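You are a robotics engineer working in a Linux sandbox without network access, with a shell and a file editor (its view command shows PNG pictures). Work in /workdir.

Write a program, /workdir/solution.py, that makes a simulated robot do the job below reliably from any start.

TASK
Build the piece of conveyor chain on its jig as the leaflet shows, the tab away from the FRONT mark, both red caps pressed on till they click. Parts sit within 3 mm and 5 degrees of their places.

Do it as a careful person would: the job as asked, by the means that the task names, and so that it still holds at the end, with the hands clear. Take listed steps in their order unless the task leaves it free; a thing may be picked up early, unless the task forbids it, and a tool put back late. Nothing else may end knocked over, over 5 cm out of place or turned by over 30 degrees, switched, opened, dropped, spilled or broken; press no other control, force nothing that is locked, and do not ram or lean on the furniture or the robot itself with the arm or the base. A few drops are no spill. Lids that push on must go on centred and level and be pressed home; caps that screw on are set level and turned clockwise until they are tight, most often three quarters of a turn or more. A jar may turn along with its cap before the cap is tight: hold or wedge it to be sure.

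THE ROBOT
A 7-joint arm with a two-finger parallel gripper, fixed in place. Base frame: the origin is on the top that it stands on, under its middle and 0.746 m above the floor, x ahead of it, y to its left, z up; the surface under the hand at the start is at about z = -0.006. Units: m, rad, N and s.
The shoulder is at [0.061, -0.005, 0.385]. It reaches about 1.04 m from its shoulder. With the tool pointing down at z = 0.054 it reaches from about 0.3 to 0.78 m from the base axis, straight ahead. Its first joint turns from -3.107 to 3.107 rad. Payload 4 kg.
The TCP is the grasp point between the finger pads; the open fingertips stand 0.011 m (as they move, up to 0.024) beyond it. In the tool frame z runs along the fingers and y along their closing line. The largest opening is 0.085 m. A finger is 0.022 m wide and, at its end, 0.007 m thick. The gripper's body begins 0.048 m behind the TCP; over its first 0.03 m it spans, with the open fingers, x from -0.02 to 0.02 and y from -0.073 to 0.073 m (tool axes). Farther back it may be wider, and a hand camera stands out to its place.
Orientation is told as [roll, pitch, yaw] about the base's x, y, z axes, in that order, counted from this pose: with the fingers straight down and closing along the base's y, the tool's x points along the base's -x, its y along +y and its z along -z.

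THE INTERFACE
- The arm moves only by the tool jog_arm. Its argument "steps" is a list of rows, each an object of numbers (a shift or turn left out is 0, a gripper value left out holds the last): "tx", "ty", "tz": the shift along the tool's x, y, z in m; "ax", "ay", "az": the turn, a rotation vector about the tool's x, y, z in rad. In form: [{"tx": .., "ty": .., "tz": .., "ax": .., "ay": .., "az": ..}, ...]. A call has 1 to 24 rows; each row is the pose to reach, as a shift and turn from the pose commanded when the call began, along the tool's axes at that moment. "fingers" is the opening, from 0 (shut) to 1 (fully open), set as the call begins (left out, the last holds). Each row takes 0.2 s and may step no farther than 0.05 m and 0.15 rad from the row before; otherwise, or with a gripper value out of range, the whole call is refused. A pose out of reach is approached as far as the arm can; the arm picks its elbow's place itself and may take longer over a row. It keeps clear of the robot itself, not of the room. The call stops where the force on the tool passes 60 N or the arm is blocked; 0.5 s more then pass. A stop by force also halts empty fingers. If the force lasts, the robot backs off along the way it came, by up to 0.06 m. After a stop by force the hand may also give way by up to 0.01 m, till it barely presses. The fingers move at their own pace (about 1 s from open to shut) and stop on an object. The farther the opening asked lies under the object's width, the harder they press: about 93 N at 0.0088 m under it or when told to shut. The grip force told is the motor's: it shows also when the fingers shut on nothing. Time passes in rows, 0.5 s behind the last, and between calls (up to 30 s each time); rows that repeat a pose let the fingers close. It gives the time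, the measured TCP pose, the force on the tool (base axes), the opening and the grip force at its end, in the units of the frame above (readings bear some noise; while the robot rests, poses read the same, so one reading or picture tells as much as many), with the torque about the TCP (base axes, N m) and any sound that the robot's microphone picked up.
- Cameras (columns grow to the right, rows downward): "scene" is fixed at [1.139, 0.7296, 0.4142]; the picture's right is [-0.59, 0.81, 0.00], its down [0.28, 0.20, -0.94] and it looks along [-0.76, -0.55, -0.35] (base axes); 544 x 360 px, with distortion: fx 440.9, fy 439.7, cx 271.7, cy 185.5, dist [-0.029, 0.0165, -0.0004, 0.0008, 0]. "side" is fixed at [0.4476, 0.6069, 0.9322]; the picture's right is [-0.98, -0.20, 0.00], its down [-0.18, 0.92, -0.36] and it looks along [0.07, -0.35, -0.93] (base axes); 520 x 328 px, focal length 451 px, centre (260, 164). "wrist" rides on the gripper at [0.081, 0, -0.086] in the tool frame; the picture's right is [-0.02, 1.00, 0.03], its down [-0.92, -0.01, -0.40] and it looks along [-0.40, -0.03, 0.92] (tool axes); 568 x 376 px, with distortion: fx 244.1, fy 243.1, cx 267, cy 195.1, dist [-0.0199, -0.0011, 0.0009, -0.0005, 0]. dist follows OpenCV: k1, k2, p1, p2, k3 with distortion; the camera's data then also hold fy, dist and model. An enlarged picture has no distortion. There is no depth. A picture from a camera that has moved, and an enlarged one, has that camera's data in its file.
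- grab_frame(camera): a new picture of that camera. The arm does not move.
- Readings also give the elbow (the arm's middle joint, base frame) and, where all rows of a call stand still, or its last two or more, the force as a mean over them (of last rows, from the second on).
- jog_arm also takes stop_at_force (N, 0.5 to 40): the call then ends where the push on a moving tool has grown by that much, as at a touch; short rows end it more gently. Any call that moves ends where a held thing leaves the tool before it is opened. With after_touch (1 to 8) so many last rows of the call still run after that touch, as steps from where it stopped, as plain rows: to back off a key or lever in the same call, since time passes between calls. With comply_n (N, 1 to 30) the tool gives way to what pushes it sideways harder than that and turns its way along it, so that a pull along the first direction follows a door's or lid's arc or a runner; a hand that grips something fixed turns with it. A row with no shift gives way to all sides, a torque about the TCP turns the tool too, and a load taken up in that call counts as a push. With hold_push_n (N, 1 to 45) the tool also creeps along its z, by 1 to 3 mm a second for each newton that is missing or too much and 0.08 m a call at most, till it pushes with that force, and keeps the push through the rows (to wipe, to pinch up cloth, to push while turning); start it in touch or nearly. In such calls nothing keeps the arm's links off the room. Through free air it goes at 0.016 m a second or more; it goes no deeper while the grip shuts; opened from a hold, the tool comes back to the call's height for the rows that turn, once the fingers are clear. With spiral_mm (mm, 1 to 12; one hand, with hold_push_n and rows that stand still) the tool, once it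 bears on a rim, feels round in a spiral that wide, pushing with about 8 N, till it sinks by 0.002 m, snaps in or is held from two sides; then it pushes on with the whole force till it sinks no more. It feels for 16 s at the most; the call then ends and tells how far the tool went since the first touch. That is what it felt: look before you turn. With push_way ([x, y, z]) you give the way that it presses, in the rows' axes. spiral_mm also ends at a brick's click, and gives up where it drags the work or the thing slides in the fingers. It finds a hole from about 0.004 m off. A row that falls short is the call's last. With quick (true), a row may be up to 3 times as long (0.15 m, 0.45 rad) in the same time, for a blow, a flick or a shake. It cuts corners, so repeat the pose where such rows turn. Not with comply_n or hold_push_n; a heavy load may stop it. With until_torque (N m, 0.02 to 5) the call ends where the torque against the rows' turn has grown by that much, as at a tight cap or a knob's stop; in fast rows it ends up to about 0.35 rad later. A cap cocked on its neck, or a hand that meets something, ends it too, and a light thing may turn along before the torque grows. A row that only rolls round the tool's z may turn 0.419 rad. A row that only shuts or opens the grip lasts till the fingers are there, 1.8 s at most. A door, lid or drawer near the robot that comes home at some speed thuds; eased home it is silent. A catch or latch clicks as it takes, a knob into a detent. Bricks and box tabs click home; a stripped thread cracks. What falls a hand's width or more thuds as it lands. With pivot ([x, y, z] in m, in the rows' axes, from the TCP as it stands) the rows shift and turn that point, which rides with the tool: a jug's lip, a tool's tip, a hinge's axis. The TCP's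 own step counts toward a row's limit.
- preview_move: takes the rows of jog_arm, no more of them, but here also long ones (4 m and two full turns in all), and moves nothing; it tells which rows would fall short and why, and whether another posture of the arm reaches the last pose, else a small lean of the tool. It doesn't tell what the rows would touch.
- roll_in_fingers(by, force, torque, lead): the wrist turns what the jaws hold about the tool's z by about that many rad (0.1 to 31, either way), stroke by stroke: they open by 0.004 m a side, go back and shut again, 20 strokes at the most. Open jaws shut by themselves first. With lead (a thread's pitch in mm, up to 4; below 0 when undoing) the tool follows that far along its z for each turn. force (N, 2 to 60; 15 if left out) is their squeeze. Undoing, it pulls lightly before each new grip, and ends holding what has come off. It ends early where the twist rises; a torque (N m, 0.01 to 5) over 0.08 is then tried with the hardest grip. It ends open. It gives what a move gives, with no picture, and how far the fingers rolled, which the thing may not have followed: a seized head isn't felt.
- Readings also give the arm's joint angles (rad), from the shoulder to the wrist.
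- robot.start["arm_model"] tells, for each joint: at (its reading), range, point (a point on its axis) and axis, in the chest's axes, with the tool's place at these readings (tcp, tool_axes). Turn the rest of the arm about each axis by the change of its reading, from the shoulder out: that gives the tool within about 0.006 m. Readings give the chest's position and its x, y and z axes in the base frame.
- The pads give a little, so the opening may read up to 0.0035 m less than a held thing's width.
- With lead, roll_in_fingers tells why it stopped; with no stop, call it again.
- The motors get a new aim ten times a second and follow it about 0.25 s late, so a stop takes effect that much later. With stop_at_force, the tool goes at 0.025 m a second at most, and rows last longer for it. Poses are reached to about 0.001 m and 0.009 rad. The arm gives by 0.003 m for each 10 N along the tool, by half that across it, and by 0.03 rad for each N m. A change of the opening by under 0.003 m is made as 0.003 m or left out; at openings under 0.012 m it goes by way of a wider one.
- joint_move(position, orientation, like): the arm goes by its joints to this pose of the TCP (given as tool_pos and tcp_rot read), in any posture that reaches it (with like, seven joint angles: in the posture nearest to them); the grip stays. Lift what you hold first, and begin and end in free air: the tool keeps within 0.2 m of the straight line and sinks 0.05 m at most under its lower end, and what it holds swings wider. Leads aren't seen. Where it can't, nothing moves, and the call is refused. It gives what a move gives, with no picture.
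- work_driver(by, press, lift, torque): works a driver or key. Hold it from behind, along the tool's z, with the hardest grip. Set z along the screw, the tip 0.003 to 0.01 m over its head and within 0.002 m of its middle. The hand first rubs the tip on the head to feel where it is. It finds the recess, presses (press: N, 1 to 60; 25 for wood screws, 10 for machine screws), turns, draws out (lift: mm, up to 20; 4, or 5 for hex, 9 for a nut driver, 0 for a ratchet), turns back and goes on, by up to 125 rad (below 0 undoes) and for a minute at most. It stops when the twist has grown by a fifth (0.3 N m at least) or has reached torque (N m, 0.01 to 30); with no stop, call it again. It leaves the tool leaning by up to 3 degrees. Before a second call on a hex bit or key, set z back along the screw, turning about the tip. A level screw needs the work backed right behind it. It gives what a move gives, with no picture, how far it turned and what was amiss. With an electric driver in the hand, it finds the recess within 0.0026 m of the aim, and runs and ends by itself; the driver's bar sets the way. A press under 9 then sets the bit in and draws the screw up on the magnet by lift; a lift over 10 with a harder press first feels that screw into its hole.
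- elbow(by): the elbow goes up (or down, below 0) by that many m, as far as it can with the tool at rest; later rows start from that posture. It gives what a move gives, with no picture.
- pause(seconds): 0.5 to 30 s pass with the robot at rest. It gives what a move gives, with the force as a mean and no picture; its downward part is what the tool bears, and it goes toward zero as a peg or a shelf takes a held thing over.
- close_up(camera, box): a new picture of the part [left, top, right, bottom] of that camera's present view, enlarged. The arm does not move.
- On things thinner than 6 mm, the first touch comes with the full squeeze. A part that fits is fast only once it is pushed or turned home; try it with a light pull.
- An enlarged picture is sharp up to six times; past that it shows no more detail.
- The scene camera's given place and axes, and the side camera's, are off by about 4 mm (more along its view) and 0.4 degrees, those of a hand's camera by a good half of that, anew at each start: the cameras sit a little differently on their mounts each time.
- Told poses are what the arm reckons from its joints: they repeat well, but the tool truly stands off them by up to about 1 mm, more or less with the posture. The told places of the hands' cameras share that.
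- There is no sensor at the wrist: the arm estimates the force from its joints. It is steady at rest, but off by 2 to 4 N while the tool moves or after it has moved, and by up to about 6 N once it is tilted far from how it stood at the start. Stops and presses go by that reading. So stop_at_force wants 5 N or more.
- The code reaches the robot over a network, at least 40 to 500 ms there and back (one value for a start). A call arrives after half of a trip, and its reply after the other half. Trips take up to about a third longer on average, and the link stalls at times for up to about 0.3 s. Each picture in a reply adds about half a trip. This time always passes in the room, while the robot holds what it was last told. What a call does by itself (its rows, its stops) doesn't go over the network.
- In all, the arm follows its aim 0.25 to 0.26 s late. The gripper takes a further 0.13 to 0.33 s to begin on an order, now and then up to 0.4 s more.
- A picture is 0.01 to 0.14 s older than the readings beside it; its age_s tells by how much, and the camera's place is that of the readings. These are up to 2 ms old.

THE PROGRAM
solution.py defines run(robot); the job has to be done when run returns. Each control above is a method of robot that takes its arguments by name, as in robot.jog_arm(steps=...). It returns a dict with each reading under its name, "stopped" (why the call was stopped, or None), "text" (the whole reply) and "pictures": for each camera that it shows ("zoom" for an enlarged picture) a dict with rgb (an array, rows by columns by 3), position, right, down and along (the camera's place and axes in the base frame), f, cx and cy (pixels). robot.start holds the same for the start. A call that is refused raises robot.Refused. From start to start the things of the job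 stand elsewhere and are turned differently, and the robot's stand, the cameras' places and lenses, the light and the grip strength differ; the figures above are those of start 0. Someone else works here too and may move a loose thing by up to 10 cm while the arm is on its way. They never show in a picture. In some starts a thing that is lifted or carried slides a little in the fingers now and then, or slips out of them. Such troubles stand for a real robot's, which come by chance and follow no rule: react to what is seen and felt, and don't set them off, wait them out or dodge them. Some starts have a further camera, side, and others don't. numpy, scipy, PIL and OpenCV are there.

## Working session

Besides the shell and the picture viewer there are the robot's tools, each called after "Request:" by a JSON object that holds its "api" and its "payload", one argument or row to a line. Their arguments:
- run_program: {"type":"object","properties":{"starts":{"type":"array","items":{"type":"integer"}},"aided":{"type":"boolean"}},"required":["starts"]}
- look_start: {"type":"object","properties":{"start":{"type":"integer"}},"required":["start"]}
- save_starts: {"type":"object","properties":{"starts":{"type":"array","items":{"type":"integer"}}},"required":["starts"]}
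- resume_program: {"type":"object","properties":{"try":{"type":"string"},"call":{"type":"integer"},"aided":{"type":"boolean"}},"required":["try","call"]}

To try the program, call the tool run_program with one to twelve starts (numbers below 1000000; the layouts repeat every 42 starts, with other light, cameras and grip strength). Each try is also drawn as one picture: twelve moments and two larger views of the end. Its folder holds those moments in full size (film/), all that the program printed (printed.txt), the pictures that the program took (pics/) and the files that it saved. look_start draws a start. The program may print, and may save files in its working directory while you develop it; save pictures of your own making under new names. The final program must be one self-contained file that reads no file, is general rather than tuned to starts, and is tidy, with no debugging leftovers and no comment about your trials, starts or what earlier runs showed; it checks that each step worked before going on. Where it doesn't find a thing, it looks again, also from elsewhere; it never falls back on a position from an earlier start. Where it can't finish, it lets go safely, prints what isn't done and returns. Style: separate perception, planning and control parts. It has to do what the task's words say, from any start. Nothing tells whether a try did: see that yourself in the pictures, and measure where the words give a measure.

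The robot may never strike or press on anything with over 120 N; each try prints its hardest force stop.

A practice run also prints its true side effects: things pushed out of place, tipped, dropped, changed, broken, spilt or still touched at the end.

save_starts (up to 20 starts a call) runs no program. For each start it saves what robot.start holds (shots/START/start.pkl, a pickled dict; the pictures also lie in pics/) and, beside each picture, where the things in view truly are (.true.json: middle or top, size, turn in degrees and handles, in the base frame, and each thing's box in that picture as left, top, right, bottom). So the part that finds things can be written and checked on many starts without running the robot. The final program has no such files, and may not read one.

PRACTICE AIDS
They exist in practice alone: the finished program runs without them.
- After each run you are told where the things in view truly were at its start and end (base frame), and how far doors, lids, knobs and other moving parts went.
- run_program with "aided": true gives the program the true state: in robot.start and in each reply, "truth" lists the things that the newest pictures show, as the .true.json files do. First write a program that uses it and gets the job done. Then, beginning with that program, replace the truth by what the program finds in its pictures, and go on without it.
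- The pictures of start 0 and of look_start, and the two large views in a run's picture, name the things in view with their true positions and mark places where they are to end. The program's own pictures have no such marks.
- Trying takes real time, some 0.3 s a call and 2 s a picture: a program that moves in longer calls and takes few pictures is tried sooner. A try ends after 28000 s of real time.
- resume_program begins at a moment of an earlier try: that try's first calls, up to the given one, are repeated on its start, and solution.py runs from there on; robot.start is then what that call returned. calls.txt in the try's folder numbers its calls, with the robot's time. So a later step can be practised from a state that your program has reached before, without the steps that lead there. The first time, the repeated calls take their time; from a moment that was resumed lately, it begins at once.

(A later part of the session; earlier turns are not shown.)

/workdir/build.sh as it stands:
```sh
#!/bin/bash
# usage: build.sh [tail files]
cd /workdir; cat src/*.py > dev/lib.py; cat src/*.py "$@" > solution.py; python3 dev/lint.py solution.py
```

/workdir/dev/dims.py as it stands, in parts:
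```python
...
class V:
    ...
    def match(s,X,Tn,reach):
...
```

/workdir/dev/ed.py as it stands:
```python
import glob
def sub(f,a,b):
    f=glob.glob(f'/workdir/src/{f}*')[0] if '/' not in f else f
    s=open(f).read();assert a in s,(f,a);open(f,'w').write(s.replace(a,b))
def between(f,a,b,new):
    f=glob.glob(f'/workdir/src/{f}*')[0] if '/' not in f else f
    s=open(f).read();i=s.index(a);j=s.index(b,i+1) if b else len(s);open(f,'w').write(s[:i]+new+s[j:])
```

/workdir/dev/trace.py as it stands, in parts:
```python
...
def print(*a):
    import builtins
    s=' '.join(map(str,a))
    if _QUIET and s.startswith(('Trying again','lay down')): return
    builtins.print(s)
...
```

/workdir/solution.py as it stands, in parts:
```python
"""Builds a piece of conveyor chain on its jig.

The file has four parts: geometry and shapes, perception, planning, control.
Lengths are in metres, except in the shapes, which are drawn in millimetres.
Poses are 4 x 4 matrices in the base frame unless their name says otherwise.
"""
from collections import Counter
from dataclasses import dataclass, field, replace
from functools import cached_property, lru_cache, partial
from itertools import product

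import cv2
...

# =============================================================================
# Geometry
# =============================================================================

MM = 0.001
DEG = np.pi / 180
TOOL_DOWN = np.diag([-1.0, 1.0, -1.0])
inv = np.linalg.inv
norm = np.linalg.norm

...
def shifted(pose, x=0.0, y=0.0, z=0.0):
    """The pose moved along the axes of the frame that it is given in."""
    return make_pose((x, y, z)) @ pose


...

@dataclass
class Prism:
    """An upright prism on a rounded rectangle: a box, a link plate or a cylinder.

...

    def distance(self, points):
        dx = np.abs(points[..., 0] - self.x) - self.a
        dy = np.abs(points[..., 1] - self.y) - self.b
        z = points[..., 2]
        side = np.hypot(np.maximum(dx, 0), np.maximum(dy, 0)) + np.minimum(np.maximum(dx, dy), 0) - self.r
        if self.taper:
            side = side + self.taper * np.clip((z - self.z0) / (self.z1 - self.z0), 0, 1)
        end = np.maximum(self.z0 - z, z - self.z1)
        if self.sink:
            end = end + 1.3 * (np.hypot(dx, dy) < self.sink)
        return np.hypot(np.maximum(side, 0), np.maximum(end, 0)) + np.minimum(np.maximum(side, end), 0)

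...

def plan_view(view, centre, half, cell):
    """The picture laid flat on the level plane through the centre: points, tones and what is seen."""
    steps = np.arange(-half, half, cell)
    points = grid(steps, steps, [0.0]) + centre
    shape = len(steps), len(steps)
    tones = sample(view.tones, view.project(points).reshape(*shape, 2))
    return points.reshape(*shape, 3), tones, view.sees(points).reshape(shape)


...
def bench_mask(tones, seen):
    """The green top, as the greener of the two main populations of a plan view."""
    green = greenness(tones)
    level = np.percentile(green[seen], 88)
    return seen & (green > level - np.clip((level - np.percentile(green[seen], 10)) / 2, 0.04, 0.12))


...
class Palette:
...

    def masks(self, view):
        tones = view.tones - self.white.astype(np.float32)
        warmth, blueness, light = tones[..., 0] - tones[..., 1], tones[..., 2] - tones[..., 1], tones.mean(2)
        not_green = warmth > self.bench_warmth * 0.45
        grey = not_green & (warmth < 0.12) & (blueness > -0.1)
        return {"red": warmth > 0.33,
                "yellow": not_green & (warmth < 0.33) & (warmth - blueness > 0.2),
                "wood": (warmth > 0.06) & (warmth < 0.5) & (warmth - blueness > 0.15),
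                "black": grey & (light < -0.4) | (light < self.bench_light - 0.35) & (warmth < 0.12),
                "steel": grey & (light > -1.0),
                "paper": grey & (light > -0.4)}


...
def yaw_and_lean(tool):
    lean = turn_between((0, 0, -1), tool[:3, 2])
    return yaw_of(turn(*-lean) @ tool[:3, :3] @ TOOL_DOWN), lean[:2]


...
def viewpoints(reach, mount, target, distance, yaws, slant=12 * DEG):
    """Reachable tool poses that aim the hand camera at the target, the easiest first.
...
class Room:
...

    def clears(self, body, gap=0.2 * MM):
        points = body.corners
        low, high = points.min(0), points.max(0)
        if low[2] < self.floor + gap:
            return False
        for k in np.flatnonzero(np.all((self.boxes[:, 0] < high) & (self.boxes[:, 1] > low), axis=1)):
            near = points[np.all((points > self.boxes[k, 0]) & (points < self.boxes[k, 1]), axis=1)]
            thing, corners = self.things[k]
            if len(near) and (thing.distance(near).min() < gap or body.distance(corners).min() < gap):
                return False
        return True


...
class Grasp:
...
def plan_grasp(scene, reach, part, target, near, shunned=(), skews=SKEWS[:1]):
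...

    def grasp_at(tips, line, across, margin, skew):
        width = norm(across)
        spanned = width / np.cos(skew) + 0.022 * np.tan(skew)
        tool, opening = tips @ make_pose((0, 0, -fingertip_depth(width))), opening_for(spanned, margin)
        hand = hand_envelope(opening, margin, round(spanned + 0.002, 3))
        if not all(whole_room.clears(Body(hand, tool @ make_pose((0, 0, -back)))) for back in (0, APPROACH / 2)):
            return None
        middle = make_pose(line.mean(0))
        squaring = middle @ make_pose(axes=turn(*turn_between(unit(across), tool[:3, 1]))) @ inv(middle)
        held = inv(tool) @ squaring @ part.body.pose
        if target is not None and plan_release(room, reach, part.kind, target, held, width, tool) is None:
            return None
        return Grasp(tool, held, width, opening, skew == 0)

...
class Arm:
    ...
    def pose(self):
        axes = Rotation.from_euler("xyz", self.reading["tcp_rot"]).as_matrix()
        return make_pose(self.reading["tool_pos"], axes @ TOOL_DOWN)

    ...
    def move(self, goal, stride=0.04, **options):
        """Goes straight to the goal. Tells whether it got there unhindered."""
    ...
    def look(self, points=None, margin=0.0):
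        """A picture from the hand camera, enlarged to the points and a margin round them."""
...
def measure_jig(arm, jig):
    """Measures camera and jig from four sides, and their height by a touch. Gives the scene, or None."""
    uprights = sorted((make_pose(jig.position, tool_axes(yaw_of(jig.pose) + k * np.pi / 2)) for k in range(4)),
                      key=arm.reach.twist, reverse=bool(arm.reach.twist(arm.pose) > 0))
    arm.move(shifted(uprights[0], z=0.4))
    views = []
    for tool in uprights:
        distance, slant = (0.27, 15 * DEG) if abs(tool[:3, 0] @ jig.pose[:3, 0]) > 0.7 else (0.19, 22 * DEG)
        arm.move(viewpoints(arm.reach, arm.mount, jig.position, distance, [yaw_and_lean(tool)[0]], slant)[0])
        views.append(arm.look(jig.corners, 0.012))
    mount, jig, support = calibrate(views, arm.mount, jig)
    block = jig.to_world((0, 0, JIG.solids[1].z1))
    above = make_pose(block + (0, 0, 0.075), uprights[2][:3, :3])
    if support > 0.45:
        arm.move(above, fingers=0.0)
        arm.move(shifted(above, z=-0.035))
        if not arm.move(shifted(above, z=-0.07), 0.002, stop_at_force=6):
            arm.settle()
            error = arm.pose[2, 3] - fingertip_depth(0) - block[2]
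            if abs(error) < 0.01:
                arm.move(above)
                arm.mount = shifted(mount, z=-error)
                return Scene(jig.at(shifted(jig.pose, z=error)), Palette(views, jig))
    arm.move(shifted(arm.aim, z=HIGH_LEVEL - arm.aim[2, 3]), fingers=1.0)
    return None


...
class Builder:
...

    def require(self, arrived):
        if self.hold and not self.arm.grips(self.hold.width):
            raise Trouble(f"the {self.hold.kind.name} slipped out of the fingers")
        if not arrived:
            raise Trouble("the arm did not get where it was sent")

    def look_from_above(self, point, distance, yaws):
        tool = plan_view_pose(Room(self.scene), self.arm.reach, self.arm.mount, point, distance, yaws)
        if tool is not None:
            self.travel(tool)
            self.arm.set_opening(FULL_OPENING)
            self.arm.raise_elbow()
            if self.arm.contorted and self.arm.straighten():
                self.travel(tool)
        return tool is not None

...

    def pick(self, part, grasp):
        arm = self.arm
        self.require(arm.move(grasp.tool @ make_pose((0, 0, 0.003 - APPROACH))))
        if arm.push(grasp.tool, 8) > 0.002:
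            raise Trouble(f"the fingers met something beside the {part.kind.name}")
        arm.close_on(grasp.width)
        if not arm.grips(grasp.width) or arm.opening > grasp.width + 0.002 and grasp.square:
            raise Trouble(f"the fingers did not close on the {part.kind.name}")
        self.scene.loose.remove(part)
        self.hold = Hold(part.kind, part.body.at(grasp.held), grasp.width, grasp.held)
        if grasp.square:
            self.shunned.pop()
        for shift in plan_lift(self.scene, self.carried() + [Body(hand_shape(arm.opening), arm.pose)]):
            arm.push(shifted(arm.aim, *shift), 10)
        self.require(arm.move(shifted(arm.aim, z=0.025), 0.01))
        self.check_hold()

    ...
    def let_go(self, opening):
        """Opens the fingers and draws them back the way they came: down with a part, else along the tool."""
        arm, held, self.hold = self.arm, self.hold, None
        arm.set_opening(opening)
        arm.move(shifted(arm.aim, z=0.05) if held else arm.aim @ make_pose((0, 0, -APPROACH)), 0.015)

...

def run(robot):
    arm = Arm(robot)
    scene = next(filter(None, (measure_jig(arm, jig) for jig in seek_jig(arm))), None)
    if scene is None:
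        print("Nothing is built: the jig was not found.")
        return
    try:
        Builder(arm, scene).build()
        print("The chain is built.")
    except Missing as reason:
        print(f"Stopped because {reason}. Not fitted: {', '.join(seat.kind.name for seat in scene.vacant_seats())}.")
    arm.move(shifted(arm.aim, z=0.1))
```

```bash
cd /workdir/dev && cat > e.py <<'E'
from ed import *
import re
between('10','"""Builds a piece','from collections','''"""Builds a piece of conveyor chain on its jig.

The hand camera finds the jig and the parts by fitting their drawn edges to its pictures.
Each part is picked, measured in the fingers, felt onto its pins and checked on its seat;
the caps are then pressed till they click. A part that is lost is looked for and taken up anew.

The file has four parts: geometry and shapes, perception, planning, control.
Lengths are in metres, except in the shapes, which are drawn in millimetres.
Poses are 4 x 4 matrices in the base frame unless their name says otherwise.
"""
''')
sub('20','''
# =============================================================================
# Shapes''','''

# =============================================================================
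# Shapes''')
sub('25','''
@dataclass
class Grip:''','''

# =============================================================================
# The parts and their seats
# =============================================================================


@dataclass
class Grip:''')
sub('50','''
# =============================================================================
# Planning''','''

# =============================================================================
# Planning''')
sub('30','''
# =============================================================================
# Perception: pictures''','''

# =============================================================================
# Perception: pictures''')
sub('40','''
# =============================================================================
# Perception: finding things''','''

# =============================================================================
# Perception: the parts and the bench''')
sub('30','def plan_view(view','''# =============================================================================
# Perception: the jig and the camera
# =============================================================================


def plan_view(view''')
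sub('30','plan_view(','top_view(')
sub('30','of a plan view','of a top view')
sub('10','''    def distance(self, points):
        dx =''','''    def distance(self, points):
        """The signed distance of each point from the surface: below 0 inside."""
        dx =''')
sub('40','''    def masks(self, view):
''','''    def masks(self, view):
        """For each colour, the pixels that have it."""
''')
sub('60','''    def clears(self, body, gap=0.2 * MM):
''','''    def clears(self, body, gap=0.2 * MM):
        """Does the body keep that gap from everything?"""
''')
sub('60','''    def grasp_at(tips, line, across, margin, skew):
''','''    def grasp_at(tips, line, across, margin, skew):
        """The grasp with the fingertips there, if the hand has room both to take and to release."""
''')
sub('80','''    def look_from_above(self, point, distance, yaws):
''','''    def look_from_above(self, point, distance, yaws):
        """Aims the hand camera at the point. Tells whether there is a pose for that."""
''')
sub('80','''    def pick(self, part, grasp):
''','''    def pick(self, part, grasp):
        """Closes on the part, lifts it and makes sure that it is held."""
''')
sub('80','''    def require(self, arrived):
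''','''    def require(self, arrived):
        """Ends the attempt if the held part is gone or the last move fell short."""
''')
sub('80','"""Opens the fingers and draws them back the way they came: down with a part, else along the tool."""',
 '"""Opens the fingers and draws them back: straight up from a part that they held, else along the tool."""')
sub('80','''def run(robot):
''','''def run(robot):
    """Finds the jig, builds the chain on it and lifts the hand clear."""
''')
sub('80','''    arm.move(shifted(uprights[0], z=0.4))
    views = []
    for tool in uprights:
        distance, slant = (0.27, 15 * DEG) if abs(tool[:3, 0] @ jig.pose[:3, 0]) > 0.7 else (0.19, 22 * DEG)
        arm.move(viewpoints(arm.reach, arm.mount, jig.position, distance, [yaw_and_lean(tool)[0]], slant)[0])
        views.append(arm.look(jig.corners, 0.012))
''','''    stations, views = [], []
    for tool in uprights:
        distance, slant = (0.27, 15 * DEG) if abs(tool[:3, 0] @ jig.pose[:3, 0]) > 0.7 else (0.19, 22 * DEG)
        stations += viewpoints(arm.reach, arm.mount, jig.position, distance, [yaw_and_lean(tool)[0]], slant)[:1]
    if len(stations) < len(uprights):
        return None
    arm.move(shifted(uprights[0], z=0.4))
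    for station in stations:
        arm.move(station)
        views.append(arm.look(jig.corners, 0.012))
''')
E
python3 e.py && cd .. && ./build.sh && python3 -c "import runpy;m=runpy.run_path('solution.py');print('ok',len(m))" && python3 - <<'E'
import re
L=open('/workdir/solution.py').read().split('\n')
for i,l in enumerate(L):
    if re.match(r'(def |class |@)',l) and not L[i-1].startswith('@') and not (L[i-1]=='' and L[i-2]=='' and L[i-3]!=''): print('blank',i+1,l[:50])
    if l.startswith('# ====') and L[i-1]=='' and not(L[i-2]=='' and L[i-3]!=''): print('hdr',i+1)
    if l!=l.rstrip(): print('trail',i+1)
print(len(L))
E
grep -n -i "open(\|pickle\|truth\|debug\|trial \|start 0\|earlier run" solution.py
```

```text
ok 178
hdr 22
hdr 438
hdr 780
blank 1165 class Scene:
blank 1427 class Room:
hdr 1676
hdr 1869
2339
521:        """The change of colour across each edge point (rows) at each of its trial places (columns)."""
```

```bash
cd /workdir && sed -n '19,23p;434,439p;776,781p;1160,1166p;1422,1428p;1673,1677p;1865,1870p' solution.py | cut -c1-100; for f in src/*.py; do echo $f $(head -4 $f | grep -c '^$') $(tail -3 $f | grep -c '^$'); done
```

```text
from scipy.optimize import least_squares
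from scipy.spatial.transform import Rotation

# =============================================================================
# Geometry
         *[Seat(CAPS, x, 63.1, PIN_TOP) for x in (-25, 25)]]



# =============================================================================
# Perception: pictures and edge fitting
    return found_mount, found_jig, min(edge_support(view, found_jig) for view in views)



# =============================================================================
# Perception: the parts and the bench
    board = Shape([Prism(-170, 3, a=half, b=175, y=175)])
    return Body(board, make_pose(origin, axes @ turn(x=LEAFLET_SLANT)))



class Scene:
    """What is known of the bench: the jig with what is built on it, and everything loose."""
            ranked.append((abs(lean) + 0.2 * reach.strain(tool) + 0.03 * order, tool))
    return [tool for cost, tool in sorted(ranked, key=lambda entry: entry[0]) if np.isfinite(cost)]



class Room:
    """The bench and the things on it, as obstacles."""
                return touching.pose, shift
    return None

# =============================================================================
# Control: the arm
        return View(picture, self.pose @ self.mount, Body(hand_shape(self.opening), self.pose))



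# =============================================================================
# Control: the job
src/10_geom.py 1 0
src/20_shapes.py 2 0
src/25_kinds.py 2 1
src/30_view.py 2 1
src/35_calib.py 2 1
src/40_parts.py 2 1
src/45_scene.py 2 0
src/50_reach.py 2 1
src/60_plan.py 2 0
src/70_arm.py 1 1
src/80_build.py 2 0
```

```bash
cd /workdir && python3 - <<'E'
import glob
for k,f in enumerate(sorted(glob.glob('/workdir/src/*.py'))):
    s=open(f).read().strip('\n');open(f,'w').write('\n\n'*(k>0)+s+'\n')
E
./build.sh && python3 -c "import runpy;m=runpy.run_path('solution.py');print('ok',len(m))" && grep -c "" solution.py && tail -18 solution.py && md5sum solution.py && cp -r src /tmp/src_v5 && cp solution.py /tmp/solution_v5.py
```

```text
ok 178
2334
                if attempts[seat] == MAX_ATTEMPTS:
                    raise Missing(trouble) from None
                print(f"Trying again: {trouble}.")


def run(robot):
    """Finds the jig, builds the chain on it and lifts the hand clear."""
    arm = Arm(robot)
    scene = next(filter(None, (measure_jig(arm, jig) for jig in seek_jig(arm))), None)
    if scene is None:
        print("Nothing is built: the jig was not found.")
        return
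    try:
        Builder(arm, scene).build()
        print("The chain is built.")
    except Missing as reason:
        print(f"Stopped because {reason}. Not fitted: {', '.join(seat.kind.name for seat in scene.vacant_seats())}.")
    arm.move(shifted(arm.aim, z=0.1))
21c854636de85d1e332a222f39ad7def  solution.py
```

Request:
{"api": "run_program", "payload": {
  "starts": [20,21,22,23,24,25,26,27,28,29,30,31]
}}

```text
start 20: the program ran to its end; ended at 670 s after 326 calls; force stops 0; side effects: none; picture: runs/027_start20/film.png
truly, at the start (base frame, m): pin link middle [0.325, 0.166, 0.026], turned -100.0 degrees; bush link middle [0.199, 0.331, 0.013], turned 165.0 degrees; inner link plate middle [0.431, 0.755, 0.017], turned 79.0 degrees; bush link middle [0.44, 0.316, 0.013], turned -107.0 degrees; inner link plate middle [0.38, 0.753, 0.017], turned 87.0 degrees; chain roller middle [0.454, 0.425, 0.009], turned 7.0 degrees; chain roller middle [0.184, 0.468, 0.009], turned -95.0 degrees; chain roller middle [0.176, 0.715, 0.009], turned 80.0 degrees; chain roller middle [0.362, 0.482, 0.009], turned -1.0 degrees; tab plate middle [0.179, 0.546, 0.01], turned 134.0 degrees; pin cap middle [0.444, 0.526, 0.007], turned 63.0 degrees; pin cap middle [0.423, 0.668, 0.007], turned -41.0 degrees; leaflet middle [0.028, 0.457, 0.128], turned 95.0 degrees
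truly, at the end (base frame, m): pin link middle [0.268, 0.529, 0.049], turned -88.0 degrees; bush link middle [0.27, 0.475, 0.045], turned 93.0 degrees; inner link plate middle [0.266, 0.583, 0.058], turned 93.0 degrees; bush link middle [0.266, 0.582, 0.045], turned -87.0 degrees; inner link plate middle [0.269, 0.474, 0.058], turned 93.0 degrees; chain roller middle [0.265, 0.609, 0.045], turned 11.0 degrees; chain roller middle [0.271, 0.447, 0.045], turned -123.0 degrees; chain roller middle [0.268, 0.555, 0.045], turned 83.0 degrees; chain roller middle [0.269, 0.502, 0.045], turned 2.0 degrees; tab plate middle [0.263, 0.528, 0.074], turned 92.0 degrees; pin cap middle [0.269, 0.502, 0.075], turned 95.0 degrees; pin cap middle [0.267, 0.555, 0.075], turned -39.0 degrees; leaflet middle [0.028, 0.457, 0.128], turned 95.0 degrees; link plate rest middle [0.374, 0.758, 0.006], turned 92.0 degrees
The chain is built.

start 21: the program ran to its end; ended at 879 s after 396 calls; force stops 0; side effects: none; picture: runs/027_start21/film.png
truly, at the start (base frame, m): pin link middle [0.354, 0.0, 0.023], turned -65.0 degrees; bush link middle [0.195, 0.219, 0.012], turned 103.0 degrees; inner link plate middle [0.586, 0.305, 0.016], turned -154.0 degrees; bush link middle [0.385, -0.095, 0.012], turned 12.0 degrees; inner link plate middle [0.563, 0.358, 0.016], turned 35.0 degrees; chain roller middle [0.373, 0.067, 0.008], turned 25.0 degrees; chain roller middle [0.475, -0.008, 0.008], turned 70.0 degrees; chain roller middle [0.32, 0.177, 0.008], turned -117.0 degrees; chain roller middle [0.563, 0.182, 0.008], turned 123.0 degrees; tab plate middle [0.702, 0.381, 0.01], turned 174.0 degrees; pin cap middle [0.543, 0.107, 0.006], turned 13.0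 degrees; pin cap middle [0.471, 0.108, 0.006], turned -20.0 degrees; leaflet middle [0.348, 0.471, 0.124], turned 51.0 degrees; link plate rest middle [0.557, 0.364, 0.006], turned 29.0 degrees
truly, at the end (base frame, m): pin link middle [0.444, 0.2, 0.045], turned 43.0 degrees; bush link middle [0.408, 0.167, 0.041], turned 43.0 degrees; inner link plate middle [0.407, 0.167, 0.053], turned -137.0 degrees; bush link middle [0.479, 0.234, 0.041], turned 43.0 degrees; inner link plate middle [0.479, 0.234, 0.053], turned 43.0 degrees; chain roller middle [0.461, 0.217, 0.041], turned 68.0 degrees; chain roller middle [0.497, 0.251, 0.041], turned 114.0 degrees; chain roller middle [0.426, 0.184, 0.041], turned -104.0 degrees; chain roller middle [0.39, 0.151, 0.041], turned 130.0 degrees; tab plate middle [0.441, 0.204, 0.067], turned 43.0 degrees; pin cap middle [0.426, 0.184, 0.068], turned 30.0 degrees; pin cap middle [0.462, 0.217, 0.068], turned -9.0 degrees; leaflet middle [0.348, 0.471, 0.124], turned 51.0 degrees; link plate rest middle [0.557, 0.364, 0.006], turned 29.0 degrees
Trying again: the inner plate slipped out of the fingers.
Trying again: the inner plate has to be laid down first.
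Trying again: the cap is no longer where it was seen.
The chain is built.

start 22: the program ran to its end; ended at 701 s after 325 calls; force stops 0; side effects: none; picture: runs/027_start22/film.png
truly, at the start (base frame, m): pin link middle [0.639, 0.181, 0.025], turned -171.0 degrees; bush link middle [0.448, 0.36, 0.013], turned 75.0 degrees; inner link plate middle [0.231, 0.303, 0.016], turned 179.0 degrees; bush link middle [0.664, 0.319, 0.013], turned -89.0 degrees; inner link plate middle [0.235, 0.236, 0.016], turned -171.0 degrees; chain roller middle [0.446, 0.143, 0.009], turned 96.0 degrees; chain roller middle [0.324, 0.363, 0.009], turned -84.0 degrees; chain roller middle [0.586, 0.391, 0.009], turned 122.0 degrees; chain roller middle [0.239, 0.398, 0.009], turned -63.0 degrees; tab plate middle [0.364, 0.456, 0.01], turned -179.0 degrees; pin cap middle [0.564, 0.465, 0.007], turned -167.0 degrees; pin cap middle [0.39, 0.403, 0.007], turned -170.0 degrees; link plate rest middle [0.235, 0.237, 0.006], turned -178.0 degrees
truly, at the end (base frame, m): pin link middle [0.473, 0.253, 0.049], turned -175.0 degrees; bush link middle [0.526, 0.258, 0.045], turned 5.0 degrees; inner link plate middle [0.42, 0.249, 0.058], turned -175.0 degrees; bush link middle [0.419, 0.249, 0.045], turned 5.0 degrees; inner link plate middle [0.526, 0.258, 0.058], turned 5.0 degrees; chain roller middle [0.553, 0.26, 0.045], turned 131.0 degrees; chain roller middle [0.446, 0.251, 0.045], turned -109.0 degrees; chain roller middle [0.5, 0.255, 0.045], turned 124.0 degrees; chain roller middle [0.393, 0.246, 0.045], turned -57.0 degrees; tab plate middle [0.473, 0.248, 0.074], turned -175.0 degrees; pin cap middle [0.446, 0.251, 0.075], turned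 168.0 degrees; pin cap middle [0.5, 0.256, 0.075], turned -135.0 degrees; link plate rest middle [0.235, 0.239, 0.006], turned -177.0 degrees; leaflet middle [0.554, -0.042, 0.124], turned -166.0 degrees
The chain is built.

start 23: the program ran to its end; ended at 691 s after 331 calls; force stops 0; side effects: none; picture: runs/027_start23/film.png
truly, at the start (base frame, m): pin link middle [0.655, 0.091, 0.018], turned -92.0 degrees; bush link middle [0.355, 0.143, 0.007], turned 62.0 degrees; inner link plate middle [0.754, 0.196, 0.011], turned -9.0 degrees; bush link middle [0.43, -0.218, 0.007], turned -106.0 degrees; inner link plate middle [0.765, 0.25, 0.011], turned 175.0 degrees; chain roller middle [0.588, 0.07, 0.003], turned 92.0 degrees; chain roller middle [0.57, 0.281, 0.003], turned -106.0 degrees; chain roller middle [0.437, 0.176, 0.003], turned -111.0 degrees; chain roller middle [0.41, -0.08, 0.003], turned -77.0 degrees; tab plate middle [0.815, 0.064, 0.004], turned 31.0 degrees; pin cap middle [0.587, -0.023, 0.001], turned -44.0 degrees; pin cap middle [0.752, 0.073, 0.001], turned 12.0 degrees
truly, at the end (base frame, m): pin link middle [0.549, 0.12, 0.039], turned -140.0 degrees; bush link middle [0.513, 0.09, 0.035], turned 40.0 degrees; inner link plate middle [0.513, 0.089, 0.047], turned 40.0 degrees; bush link middle [0.585, 0.151, 0.035], turned -140.0 degrees; inner link plate middle [0.586, 0.151, 0.047], turned -140.0 degrees; chain roller middle [0.495, 0.075, 0.035], turned 71.0 degrees; chain roller middle [0.567, 0.135, 0.035], turned -125.0 degrees; chain roller middle [0.531, 0.105, 0.035], turned -136.0 degrees; chain roller middle [0.604, 0.167, 0.035], turned -67.0 degrees; tab plate middle [0.546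, 0.124, 0.06], turned 40.0 degrees; pin cap middle [0.531, 0.105, 0.061], turned -34.0 degrees; pin cap middle [0.568, 0.136, 0.061], turned -8.0 degrees; leaflet middle [0.441, 0.415, 0.119], turned 51.0 degrees; link plate rest middle [0.765, 0.26, 0.001], turned -6.0 degrees
The chain is built.

start 24: the program ran to its end; ended at 669 s after 353 calls; force stops 0; side effects: none; picture: runs/027_start24/film.png
truly, at the start (base frame, m): pin link middle [0.494, 0.057, 0.018], turned 28.0 degrees; bush link middle [0.382, 0.086, 0.007], turned -154.0 degrees; inner link plate middle [0.755, 0.333, 0.01], turned 71.0 degrees; bush link middle [0.554, -0.048, 0.007], turned -164.0 degrees; inner link plate middle [0.701, 0.372, 0.01], turned -129.0 degrees; chain roller middle [0.296, 0.217, 0.002], turned 176.0 degrees; chain roller middle [0.585, 0.458, 0.002], turned 24.0 degrees; chain roller middle [0.657, 0.187, 0.002], turned 121.0 degrees; chain roller middle [0.554, 0.112, 0.002], turned -154.0 degrees; tab plate middle [0.762, 0.485, 0.004], turned -64.0 degrees; pin cap middle [0.626, 0.146, 0.001], turned 154.0 degrees; pin cap middle [0.658, 0.251, 0.001], turned -4.0 degrees; leaflet middle [0.402, 0.497, 0.131], turned 51.0 degrees; link plate rest middle [0.698, 0.372, 0.0], turned 57.0 degrees
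truly, at the end (base frame, m): pin link middle [0.547, 0.256, 0.04], turned 49.0 degrees; bush link middle [0.515, 0.218, 0.036], turned -131.0 degrees; inner link plate middle [0.58, 0.294, 0.048], turned 50.0 degrees; bush link middle [0.58, 0.294, 0.036], turned -130.0 degrees; inner link plate middle [0.515, 0.218, 0.048], turned -131.0 degrees; chain roller middle [0.596, 0.313, 0.036], turned 165.0 degrees; chain roller middle [0.563, 0.275, 0.036], turned 16.0 degrees; chain roller middle [0.499, 0.2, 0.036], turned 114.0 degrees; chain roller middle [0.531, 0.237, 0.036], turned 168.0 degrees; tab plate middle [0.544, 0.259, 0.063], turned 49.0 degrees; pin cap middle [0.563, 0.275, 0.064], turned 174.0 degrees; pin cap middle [0.531, 0.237, 0.064], turned -15.0 degrees; link plate rest middle [0.695, 0.375, 0.0], turned 57.0 degrees; leaflet middle [0.402, 0.497, 0.131], turned 51.0 degrees
Trying again: the inner plate has to be laid down first.
The chain is built.

start 25: the program ran to its end; ended at 887 s after 400 calls; force stops 0; side effects: none; picture: runs/027_start25/film.png
truly, at the start (base frame, m): pin link middle [0.663, 0.355, 0.026], turned 151.0 degrees; bush link middle [0.612, 0.257, 0.014], turned 98.0 degrees; inner link plate middle [0.185, 0.358, 0.016], turned -176.0 degrees; bush link middle [0.529, 0.43, 0.014], turned -143.0 degrees; inner link plate middle [0.175, 0.305, 0.016], turned 9.0 degrees; chain roller middle [0.358, 0.408, 0.009], turned 83.0 degrees; chain roller middle [0.507, 0.173, 0.009], turned 146.0 degrees; chain roller middle [0.444, 0.238, 0.009], turned 109.0 degrees; chain roller middle [0.074, 0.285, 0.009], turned 12.0 degrees; tab plate middle [0.117, 0.467, 0.011], turned 69.0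 degrees; pin cap middle [0.371, 0.493, 0.007], turned 155.0 degrees; pin cap middle [0.281, 0.395, 0.007], turned -113.0 degrees; link plate rest middle [0.173, 0.295, 0.006], turned 171.0 degrees
truly, at the end (base frame, m): pin link middle [0.369, 0.299, 0.05], turned -177.0 degrees; bush link middle [0.315, 0.296, 0.046], turned -177.0 degrees; inner link plate middle [0.423, 0.301, 0.059], turned -177.0 degrees; bush link middle [0.423, 0.301, 0.046], turned -177.0 degrees; inner link plate middle [0.315, 0.296, 0.059], turned 3.0 degrees; chain roller middle [0.396, 0.301, 0.046], turned 54.0 degrees; chain roller middle [0.343, 0.298, 0.046], turned 155.0 degrees; chain roller middle [0.45, 0.303, 0.046], turned 111.0 degrees; chain roller middle [0.289, 0.294, 0.046], turned -15.0 degrees; tab plate middle [0.37, 0.294, 0.075], turned -177.0 degrees; pin cap middle [0.343, 0.297, 0.076], turned 158.0 degrees; pin cap middle [0.396, 0.3, 0.076], turned 165.0 degrees; leaflet middle [0.474, 0.019, 0.125], turned -171.0 degrees; link plate rest middle [0.173, 0.295, 0.006], turned 171.0 degrees
Trying again: the pin link slipped out of the fingers.
Trying again: the tab plate slipped out of the fingers.
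Trying again: the tab plate slipped out of the fingers.
Trying again: the tab plate slipped out of the fingers.
The chain is built.

start 26: the program ran to its end; ended at 674 s after 348 calls; force stops 0; side effects: none; picture: runs/027_start26/film.png
truly, at the start (base frame, m): pin link middle [0.568, 0.505, 0.019], turned 90.0 degrees; bush link middle [0.5, 0.353, 0.007], turned 60.0 degrees; inner link plate middle [0.226, 0.222, 0.01], turned -133.0 degrees; bush link middle [0.658, 0.19, 0.007], turned -151.0 degrees; inner link plate middle [0.269, 0.181, 0.01], turned -116.0 degrees; chain roller middle [0.434, 0.287, 0.003], turned -84.0 degrees; chain roller middle [0.735, 0.351, 0.003], turned -4.0 degrees; chain roller middle [0.32, 0.317, 0.003], turned -23.0 degrees; chain roller middle [0.366, -0.077, 0.003], turned -41.0 degrees; tab plate middle [0.387, 0.108, 0.004], turned -56.0 degrees; pin cap middle [0.591, 0.408, 0.001], turned 163.0 degrees; pin cap middle [0.39, 0.316, 0.001], turned -130.0 degrees; link plate rest middle [0.275, 0.179, 0.0], turned -128.0 degrees
truly, at the end (base frame, m): pin link middle [0.495, 0.234, 0.042], turned 38.0 degrees; bush link middle [0.535, 0.267, 0.038], turned 39.0 degrees; inner link plate middle [0.454, 0.201, 0.051], turned -141.0 degrees; bush link middle [0.454, 0.202, 0.038], turned -141.0 degrees; inner link plate middle [0.536, 0.267, 0.051], turned -141.0 degrees; chain roller middle [0.556, 0.283, 0.038], turned -80.0 degrees; chain roller middle [0.475, 0.219, 0.038], turned 3.0 degrees; chain roller middle [0.515, 0.25, 0.038], turned -44.0 degrees; chain roller middle [0.434, 0.185, 0.038], turned 7.0 degrees; tab plate middle [0.498, 0.231, 0.066], turned -141.0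 degrees; pin cap middle [0.474, 0.218, 0.067], turned 142.0 degrees; pin cap middle [0.515, 0.251, 0.067], turned -121.0 degrees; link plate rest middle [0.275, 0.179, 0.0], turned -128.0 degrees; leaflet middle [0.751, 0.051, 0.122], turned -149.0 degrees
Trying again: the bush link is no longer where it was seen.
The chain is built.

start 27: the program ran to its end; ended at 774 s after 350 calls; force stops 0; side effects: none; picture: runs/027_start27/film.png
truly, at the start (base frame, m): pin link middle [0.407, 0.395, 0.023], turned -124.0 degrees; bush link middle [0.303, 0.232, 0.012], turned -168.0 degrees; inner link plate middle [0.317, 0.631, 0.016], turned -136.0 degrees; bush link middle [0.371, 0.162, 0.012], turned 173.0 degrees; inner link plate middle [0.268, 0.67, 0.016], turned 74.0 degrees; chain roller middle [0.229, 0.556, 0.008], turned -179.0 degrees; chain roller middle [0.215, 0.489, 0.008], turned 163.0 degrees; chain roller middle [0.355, 0.346, 0.008], turned -124.0 degrees; chain roller middle [0.192, 0.321, 0.008], turned 44.0 degrees; tab plate middle [0.204, 0.658, 0.016], turned 84.0 degrees; pin cap middle [0.458, 0.475, 0.006], turned -27.0 degrees; pin cap middle [0.479, 0.538, 0.006], turned 121.0 degrees; leaflet middle [-0.006, 0.539, 0.141], turned 93.0 degrees; link plate rest middle [0.267, 0.672, 0.006], turned 49.0 degrees
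truly, at the end (base frame, m): pin link middle [0.291, 0.432, 0.045], turned -91.0 degrees; bush link middle [0.29, 0.382, 0.042], turned -91.0 degrees; inner link plate middle [0.29, 0.382, 0.054], turned -92.0 degrees; bush link middle [0.292, 0.481, 0.042], turned -91.0 degrees; inner link plate middle [0.292, 0.482, 0.054], turned 89.0 degrees; chain roller middle [0.29, 0.358, 0.041], turned 150.0 degrees; chain roller middle [0.293, 0.506, 0.041], turned 135.0 degrees; chain roller middle [0.29, 0.407, 0.041], turned -154.0 degrees; chain roller middle [0.292, 0.456, 0.041], turned 32.0 degrees; tab plate middle [0.287, 0.432, 0.068], turned 88.0 degrees; pin cap middle [0.291, 0.407, 0.069], turned 2.0 degrees; pin cap middle [0.292, 0.456, 0.069], turned 90.0 degrees; leaflet middle [-0.006, 0.539, 0.141], turned 93.0 degrees; link plate rest middle [0.267, 0.672, 0.006], turned 49.0 degrees
Trying again: the roller is no longer where it was seen.
The chain is built.

start 28: the program ran to its end; ended at 1024 s after 411 calls; force stops 0; side effects: none; picture: runs/027_start28/film.png
truly, at the start (base frame, m): pin link middle [0.404, 0.267, 0.021], turned -155.0 degrees; bush link middle [0.528, 0.088, 0.01], turned 154.0 degrees; inner link plate middle [0.722, 0.307, 0.015], turned 28.0 degrees; bush link middle [0.3, -0.036, 0.01], turned 125.0 degrees; inner link plate middle [0.702, 0.364, 0.015], turned -157.0 degrees; chain roller middle [0.694, 0.222, 0.006], turned 48.0 degrees; chain roller middle [0.653, 0.267, 0.006], turned 87.0 degrees; chain roller middle [0.646, 0.184, 0.006], turned 156.0 degrees; chain roller middle [0.559, 0.452, 0.006], turned -119.0 degrees; tab plate middle [0.699, 0.09, 0.008], turned 62.0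 degrees; pin cap middle [0.635, 0.065, 0.004], turned 62.0 degrees; pin cap middle [0.747, 0.178, 0.004], turned -15.0 degrees; leaflet middle [0.413, 0.5, 0.123], turned 43.0 degrees; link plate rest middle [0.701, 0.366, 0.005], turned 24.0 degrees
truly, at the end (base frame, m): pin link middle [0.526, 0.212, 0.042], turned -134.0 degrees; bush link middle [0.493, 0.178, 0.038], turned -134.0 degrees; inner link plate middle [0.493, 0.178, 0.05], turned 46.0 degrees; bush link middle [0.559, 0.246, 0.038], turned -134.0 degrees; inner link plate middle [0.558, 0.246, 0.05], turned -134.0 degrees; chain roller middle [0.542, 0.229, 0.038], turned 64.0 degrees; chain roller middle [0.51, 0.195, 0.038], turned 80.0 degrees; chain roller middle [0.476, 0.161, 0.038], turned 171.0 degrees; chain roller middle [0.576, 0.263, 0.038], turned -130.0 degrees; tab plate middle [0.523, 0.215, 0.063], turned 46.0 degrees; pin cap middle [0.51, 0.195, 0.064], turned 78.0 degrees; pin cap middle [0.543, 0.229, 0.064], turned -40.0 degrees; leaflet middle [0.413, 0.5, 0.123], turned 43.0 degrees; link plate rest middle [0.701, 0.366, 0.005], turned 24.0 degrees
Trying again: the bush link slipped out of the fingers.
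Trying again: the inner plate slipped out of the fingers.
Trying again: the inner plate has to be laid down first.
The chain is built.

start 29: the program ran to its end; ended at 678 s after 332 calls; force stops 0; side effects: none; picture: runs/027_start29/film.png
truly, at the start (base frame, m): pin link middle [0.388, 0.271, 0.02], turned 170.0 degrees; bush link middle [0.33, 0.045, 0.008], turned 14.0 degrees; inner link plate middle [0.702, 0.258, 0.01], turned -167.0 degrees; bush link middle [0.483, 0.128, 0.008], turned 92.0 degrees; inner link plate middle [0.691, 0.307, 0.01], turned 9.0 degrees; chain roller middle [0.523, 0.026, 0.003], turned -40.0 degrees; chain roller middle [0.44, -0.049, 0.003], turned 65.0 degrees; chain roller middle [0.276, 0.183, 0.003], turned -126.0 degrees; chain roller middle [0.536, 0.405, 0.003], turned 12.0 degrees; tab plate middle [0.621, 0.095, 0.005], turned -106.0 degrees; pin cap middle [0.574, 0.07, 0.001], turned 56.0 degrees; pin cap middle [0.59, 0.199, 0.001], turned -99.0 degrees
truly, at the end (base frame, m): pin link middle [0.453, 0.213, 0.044], turned -133.0 degrees; bush link middle [0.49, 0.252, 0.04], turned 47.0 degrees; inner link plate middle [0.417, 0.173, 0.053], turned -133.0 degrees; bush link middle [0.417, 0.173, 0.04], turned 47.0 degrees; inner link plate middle [0.49, 0.252, 0.053], turned 47.0 degrees; chain roller middle [0.435, 0.192, 0.04], turned -23.0 degrees; chain roller middle [0.508, 0.272, 0.04], turned 82.0 degrees; chain roller middle [0.398, 0.153, 0.04], turned -170.0 degrees; chain roller middle [0.472, 0.232, 0.04], turned 4.0 degrees; tab plate middle [0.45, 0.216, 0.069], turned 47.0 degrees; pin cap middle [0.472, 0.232, 0.069], turned 72.0 degrees; pin cap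 middle [0.435, 0.193, 0.069], turned -83.0 degrees; leaflet middle [0.201, 0.424, 0.134], turned 33.0 degrees; link plate rest middle [0.686, 0.315, 0.0], turned 15.0 degrees
Trying again: the roller is no longer where it was seen.
The chain is built.

start 30: the program ran to its end; ended at 736 s after 353 calls; force stops 0; side effects: none; picture: runs/027_start30/film.png
truly, at the start (base frame, m): pin link middle [0.429, 0.238, 0.02], turned -107.0 degrees; bush link middle [0.734, 0.429, 0.008], turned -179.0 degrees; inner link plate middle [0.227, 0.382, 0.011], turned -178.0 degrees; bush link middle [0.616, 0.358, 0.008], turned 106.0 degrees; inner link plate middle [0.227, 0.325, 0.011], turned -168.0 degrees; chain roller middle [0.599, 0.449, 0.004], turned 78.0 degrees; chain roller middle [0.238, 0.463, 0.004], turned -109.0 degrees; chain roller middle [0.528, 0.253, 0.004], turned -100.0 degrees; chain roller middle [0.563, 0.509, 0.004], turned 113.0 degrees; tab plate middle [0.158, 0.44, 0.009], turned 108.0 degrees; pin cap middle [0.541, 0.422, 0.002], turned 79.0 degrees; pin cap middle [0.47, 0.456, 0.002], turned 48.0 degrees; leaflet middle [0.564, 0.071, 0.132], turned -173.0 degrees
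truly, at the end (base frame, m): pin link middle [0.464, 0.329, 0.043], turned -178.0 degrees; bush link middle [0.412, 0.326, 0.039], turned -177.0 degrees; inner link plate middle [0.412, 0.326, 0.052], turned -177.0 degrees; bush link middle [0.515, 0.331, 0.039], turned -178.0 degrees; inner link plate middle [0.515, 0.331, 0.052], turned -178.0 degrees; chain roller middle [0.489, 0.33, 0.039], turned 80.0 degrees; chain roller middle [0.386, 0.325, 0.039], turned -127.0 degrees; chain roller middle [0.541, 0.332, 0.039], turned -86.0 degrees; chain roller middle [0.438, 0.328, 0.039], turned 93.0 degrees; tab plate middle [0.464, 0.324, 0.067], turned -178.0 degrees; pin cap middle [0.49, 0.33, 0.068], turned 21.0 degrees; pin cap middle [0.438, 0.328, 0.068], turned 50.0 degrees; leaflet middle [0.564, 0.071, 0.132], turned -173.0 degrees; link plate rest middle [0.224, 0.323, 0.001], turned -180.0 degrees
Trying again: the tab plate is no longer where it was seen.
The chain is built.

start 31: the program ran to its end; ended at 705 s after 366 calls; force stops 0; side effects: none; picture: runs/027_start31/film.png
truly, at the start (base frame, m): pin link middle [0.731, 0.409, 0.017], turned 27.0 degrees; bush link middle [0.338, 0.276, 0.006], turned -64.0 degrees; inner link plate middle [0.244, 0.228, 0.011], turned 178.0 degrees; bush link middle [0.519, 0.547, 0.006], turned 102.0 degrees; inner link plate middle [0.265, 0.173, 0.011], turned 33.0 degrees; chain roller middle [0.442, 0.392, 0.002], turned -162.0 degrees; chain roller middle [0.58, 0.282, 0.002], turned -130.0 degrees; chain roller middle [0.404, 0.15, 0.002], turned 176.0 degrees; chain roller middle [0.562, 0.195, 0.002], turned 160.0 degrees; tab plate middle [0.376, 0.019, 0.004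], turned -140.0 degrees; pin cap middle [0.555, 0.442, 0.001], turned -73.0 degrees; pin cap middle [0.256, 0.317, 0.001], turned -37.0 degrees; leaflet middle [0.722, 0.104, 0.135], turned -139.0 degrees
truly, at the end (base frame, m): pin link middle [0.488, 0.269, 0.037], turned 43.0 degrees; bush link middle [0.522, 0.3, 0.034], turned -138.0 degrees; inner link plate middle [0.453, 0.239, 0.045], turned -138.0 degrees; bush link middle [0.453, 0.238, 0.034], turned 42.0 degrees; inner link plate middle [0.522, 0.3, 0.045], turned 42.0 degrees; chain roller middle [0.47, 0.254, 0.034], turned -179.0 degrees; chain roller middle [0.539, 0.316, 0.034], turned -118.0 degrees; chain roller middle [0.436, 0.223, 0.034], turned -166.0 degrees; chain roller middle [0.505, 0.285, 0.034], turned -159.0 degrees; tab plate middle [0.49, 0.266, 0.059], turned -138.0 degrees; pin cap middle [0.505, 0.285, 0.06], turned -51.0 degrees; pin cap middle [0.471, 0.254, 0.06], turned -55.0 degrees; leaflet middle [0.722, 0.104, 0.135], turned -139.0 degrees; link plate rest middle [0.269, 0.173, 0.001], turned -155.0 degrees
Trying again: the bush link is no longer where it was seen.
Trying again: the inner plate slipped out of the fingers.
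The chain is built.
```

```bash
cd /workdir && ls runs/027_start20 && ls runs/027_start20/pics | tail -8 && head -c 600 runs/027_start20/printed.txt; tail -5 runs/027_start20/calls.txt | cut -c1-200; grep -rl "truly" runs/027_start20 | head; grep -c -i "snap\|click" runs/027_start*/calls.txt
```

```text
calls.txt
film
film.png
pics
printed.txt
solution.py
364_zoom.json
364_zoom.png
367_zoom.json
367_zoom.png
368_zoom.json
368_zoom.png
369_zoom.json
369_zoom.png
The chain is built.
322 666.5 s jog_arm
323 666.8 s close_up
324 667.1 s close_up
325 667.5 s close_up
326 669.7 s jog_arm
runs/027_start20/calls.txt:0
runs/027_start21/calls.txt:0
runs/027_start22/calls.txt:0
runs/027_start23/calls.txt:0
runs/027_start24/calls.txt:0
runs/027_start25/calls.txt:0
runs/027_start26/calls.txt:0
runs/027_start27/calls.txt:0
runs/027_start28/calls.txt:0
runs/027_start29/calls.txt:0
runs/027_start30/calls.txt:0
runs/027_start31/calls.txt:0
```

```bash
cd /workdir && cat > dev/ends.py <<'E'
import glob,sys,cv2,numpy as np
ims=[]
for d in sorted(glob.glob('/workdir/runs/%s_*'%sys.argv[1])):
    f=sorted(glob.glob(d+'/pics/*_zoom.png'),key=lambda p:int(p.split('/')[-1].split('_')[0]))
    im=cv2.imread(f[-3]);im=cv2.resize(im,(568,376));cv2.putText(im,d.split('_')[-1],(4,22),0,.8,(255,255,255),2);ims.append(im)
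while len(ims)%3: ims.append(ims[0]*0)
cv2.imwrite('/workdir/pics/ends_%s.png'%sys.argv[1],np.vstack([np.hstack(ims[i:i+3]) for i in range(0,len(ims),3)]))
E
python3 dev/ends.py 027
cat > dev/meas.py <<'E'
import numpy as np
# per start: pin(x,y,z,yaw); bush x2; inner x2; rollers x4 (x,y,z); tab; caps x2   (mm, from the true end poses)
def check(D):
  for s,t in D.items():
    P=[np.array(list(map(float,p.split()))) for p in t.split(';')]
    pin,b,i,r,tab,c=P[0],P[1:3],P[3:5],P[5:9],P[9],P[10:12]
    R=np.array(r)[:,:2];u=np.linalg.svd(R-R.mean(0))[2][0];v=np.array([-u[1],u[0]]);pitch=np.ptp(R@u)/3
    def off(p,xs,y=0):
        d=p[:2]-pin[:2];return min(np.hypot(d@u-x*pitch,abs(d@v)-y) for x in xs)
    e=max([off(p,(-1,1)) for p in b+i]+[off(p,(-1.5,-.5,.5,1.5)) for p in r]+[off(p,(-.5,.5)) for p in c]+[off(tab,(0,),4.5*pitch/50)])
    a=max(abs((p[3]-pin[3]+90)%180-90) for p in b+i+[tab]);k=pitch/50
    z0=pin[2]-47.95*k;dz=max(abs(p[2]-z0-z*k) for ps,z in((b,44.5),(i,56.8),(r,44.3),([tab],70.9),(c,71.5)) for p in ps)
    print(s,'pitch %.1f  worst level offset %.1f mm  height %.1f mm  turn %.0f deg  caps over tab %s'%(pitch,e,dz,a,[int(p[2]-tab[2]) for p in c]))
if __name__=='__main__': check({
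20:'268 529 49 -88;270 475 45 93;266 582 45 -87;266 583 58 93;269 474 58 93;265 609 45;271 447 45;268 555 45;269 502 45;263 528 74 92;269 502 75;267 555 75',
21:'444 200 45 43;408 167 41 43;479 234 41 43;407 167 53 -137;479 234 53 43;461 217 41;497 251 41;426 184 41;390 151 41;441 204 67 43;426 184 68;462 217 68',
22:'473 253 49 -175;526 258 45 5;419 249 45 5;420 249 58 -175;526 258 58 5;553 260 45;446 251 45;500 255 45;393 246 45;473 248 74 -175;446 251 75;500 256 75',
23:'549 120 39 -140;513 90 35 40;585 151 35 -140;513 89 47 40;586 151 47 -140;495 75 35;567 135 35;531 105 35;604 167 35;546 124 60 40;531 105 61;568 136 61',
24:'547 256 40 49;515 218 36 -131;580 294 36 -130;580 294 48 50;515 218 48 -131;596 313 36;563 275 36;499 200 36;531 237 36;544 259 63 49;563 275 64;531 237 64',
25:'369 299 50 -177;315 296 46 -177;423 301 46 -177;423 301 59 -177;315 296 59 3;396 301 46;343 298 46;450 303 46;289 294 46;370 294 75 -177;343 297 76;396 300 76',
26:'495 234 42 38;535 267 38 39;454 202 38 -141;454 201 51 -141;536 267 51 -141;556 283 38;475 219 38;515 250 38;434 185 38;498 231 66 -141;474 218 67;515 251 67',
27:'291 432 45 -91;290 382 42 -91;292 481 42 -91;290 382 54 -92;292 482 54 89;290 358 41;293 506 41;290 407 41;292 456 41;287 432 68 88;291 407 69;292 456 69',
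28:'526 212 42 -134;493 178 38 -134;559 246 38 -134;493 178 50 46;558 246 50 -134;542 229 38;510 195 38;476 161 38;576 263 38;523 215 63 46;510 195 64;543 229 64',
29:'453 213 44 -133;490 252 40 47;417 173 40 47;417 173 53 -133;490 252 53 47;435 192 40;508 272 40;398 153 40;472 232 40;450 216 69 47;472 232 69;435 193 69',
30:'464 329 43 -178;412 326 39 -177;515 331 39 -178;412 326 52 -177;515 331 52 -178;489 330 39;386 325 39;541 332 39;438 328 39;464 324 67 -178;490 330 68;438 328 68',
31:'488 269 37 43;522 300 34 -138;453 238 34 42;453 239 45 -138;522 300 45 42;470 254 34;539 316 34;436 223 34;505 285 34;490 266 59 -138;505 285 60;471 254 60'})
E
python3 dev/meas.py
```

```text
20 pitch 54.0  worst level offset 1.4 mm  height 0.6 mm  turn 1 deg  caps over tab [1, 1]
21 pitch 48.8  worst level offset 1.4 mm  height 0.6 mm  turn 0 deg  caps over tab [1, 1]
22 pitch 53.5  worst level offset 0.9 mm  height 0.8 mm  turn 0 deg  caps over tab [1, 1]
23 pitch 47.5  worst level offset 1.1 mm  height 0.8 mm  turn 0 deg  caps over tab [1, 1]
24 pitch 49.6  worst level offset 0.8 mm  height 0.8 mm  turn 1 deg  caps over tab [1, 1]
25 pitch 53.8  worst level offset 1.1 mm  height 0.7 mm  turn 0 deg  caps over tab [1, 1]
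26 pitch 52.2  worst level offset 1.3 mm  height 0.4 mm  turn 1 deg  caps over tab [1, 1]
27 pitch 49.3  worst level offset 0.8 mm  height 0.8 mm  turn 1 deg  caps over tab [1, 1]
28 pitch 47.6  worst level offset 1.3 mm  height 0.9 mm  turn 0 deg  caps over tab [1, 1]
29 pitch 54.0  worst level offset 1.2 mm  height 0.6 mm  turn 0 deg  caps over tab [0, 0]
30 pitch 51.7  worst level offset 0.8 mm  height 0.6 mm  turn 1 deg  caps over tab [1, 1]
31 pitch 46.3  worst level offset 1.2 mm  height 1.2 mm  turn 1 deg  caps over tab [1, 1]
```

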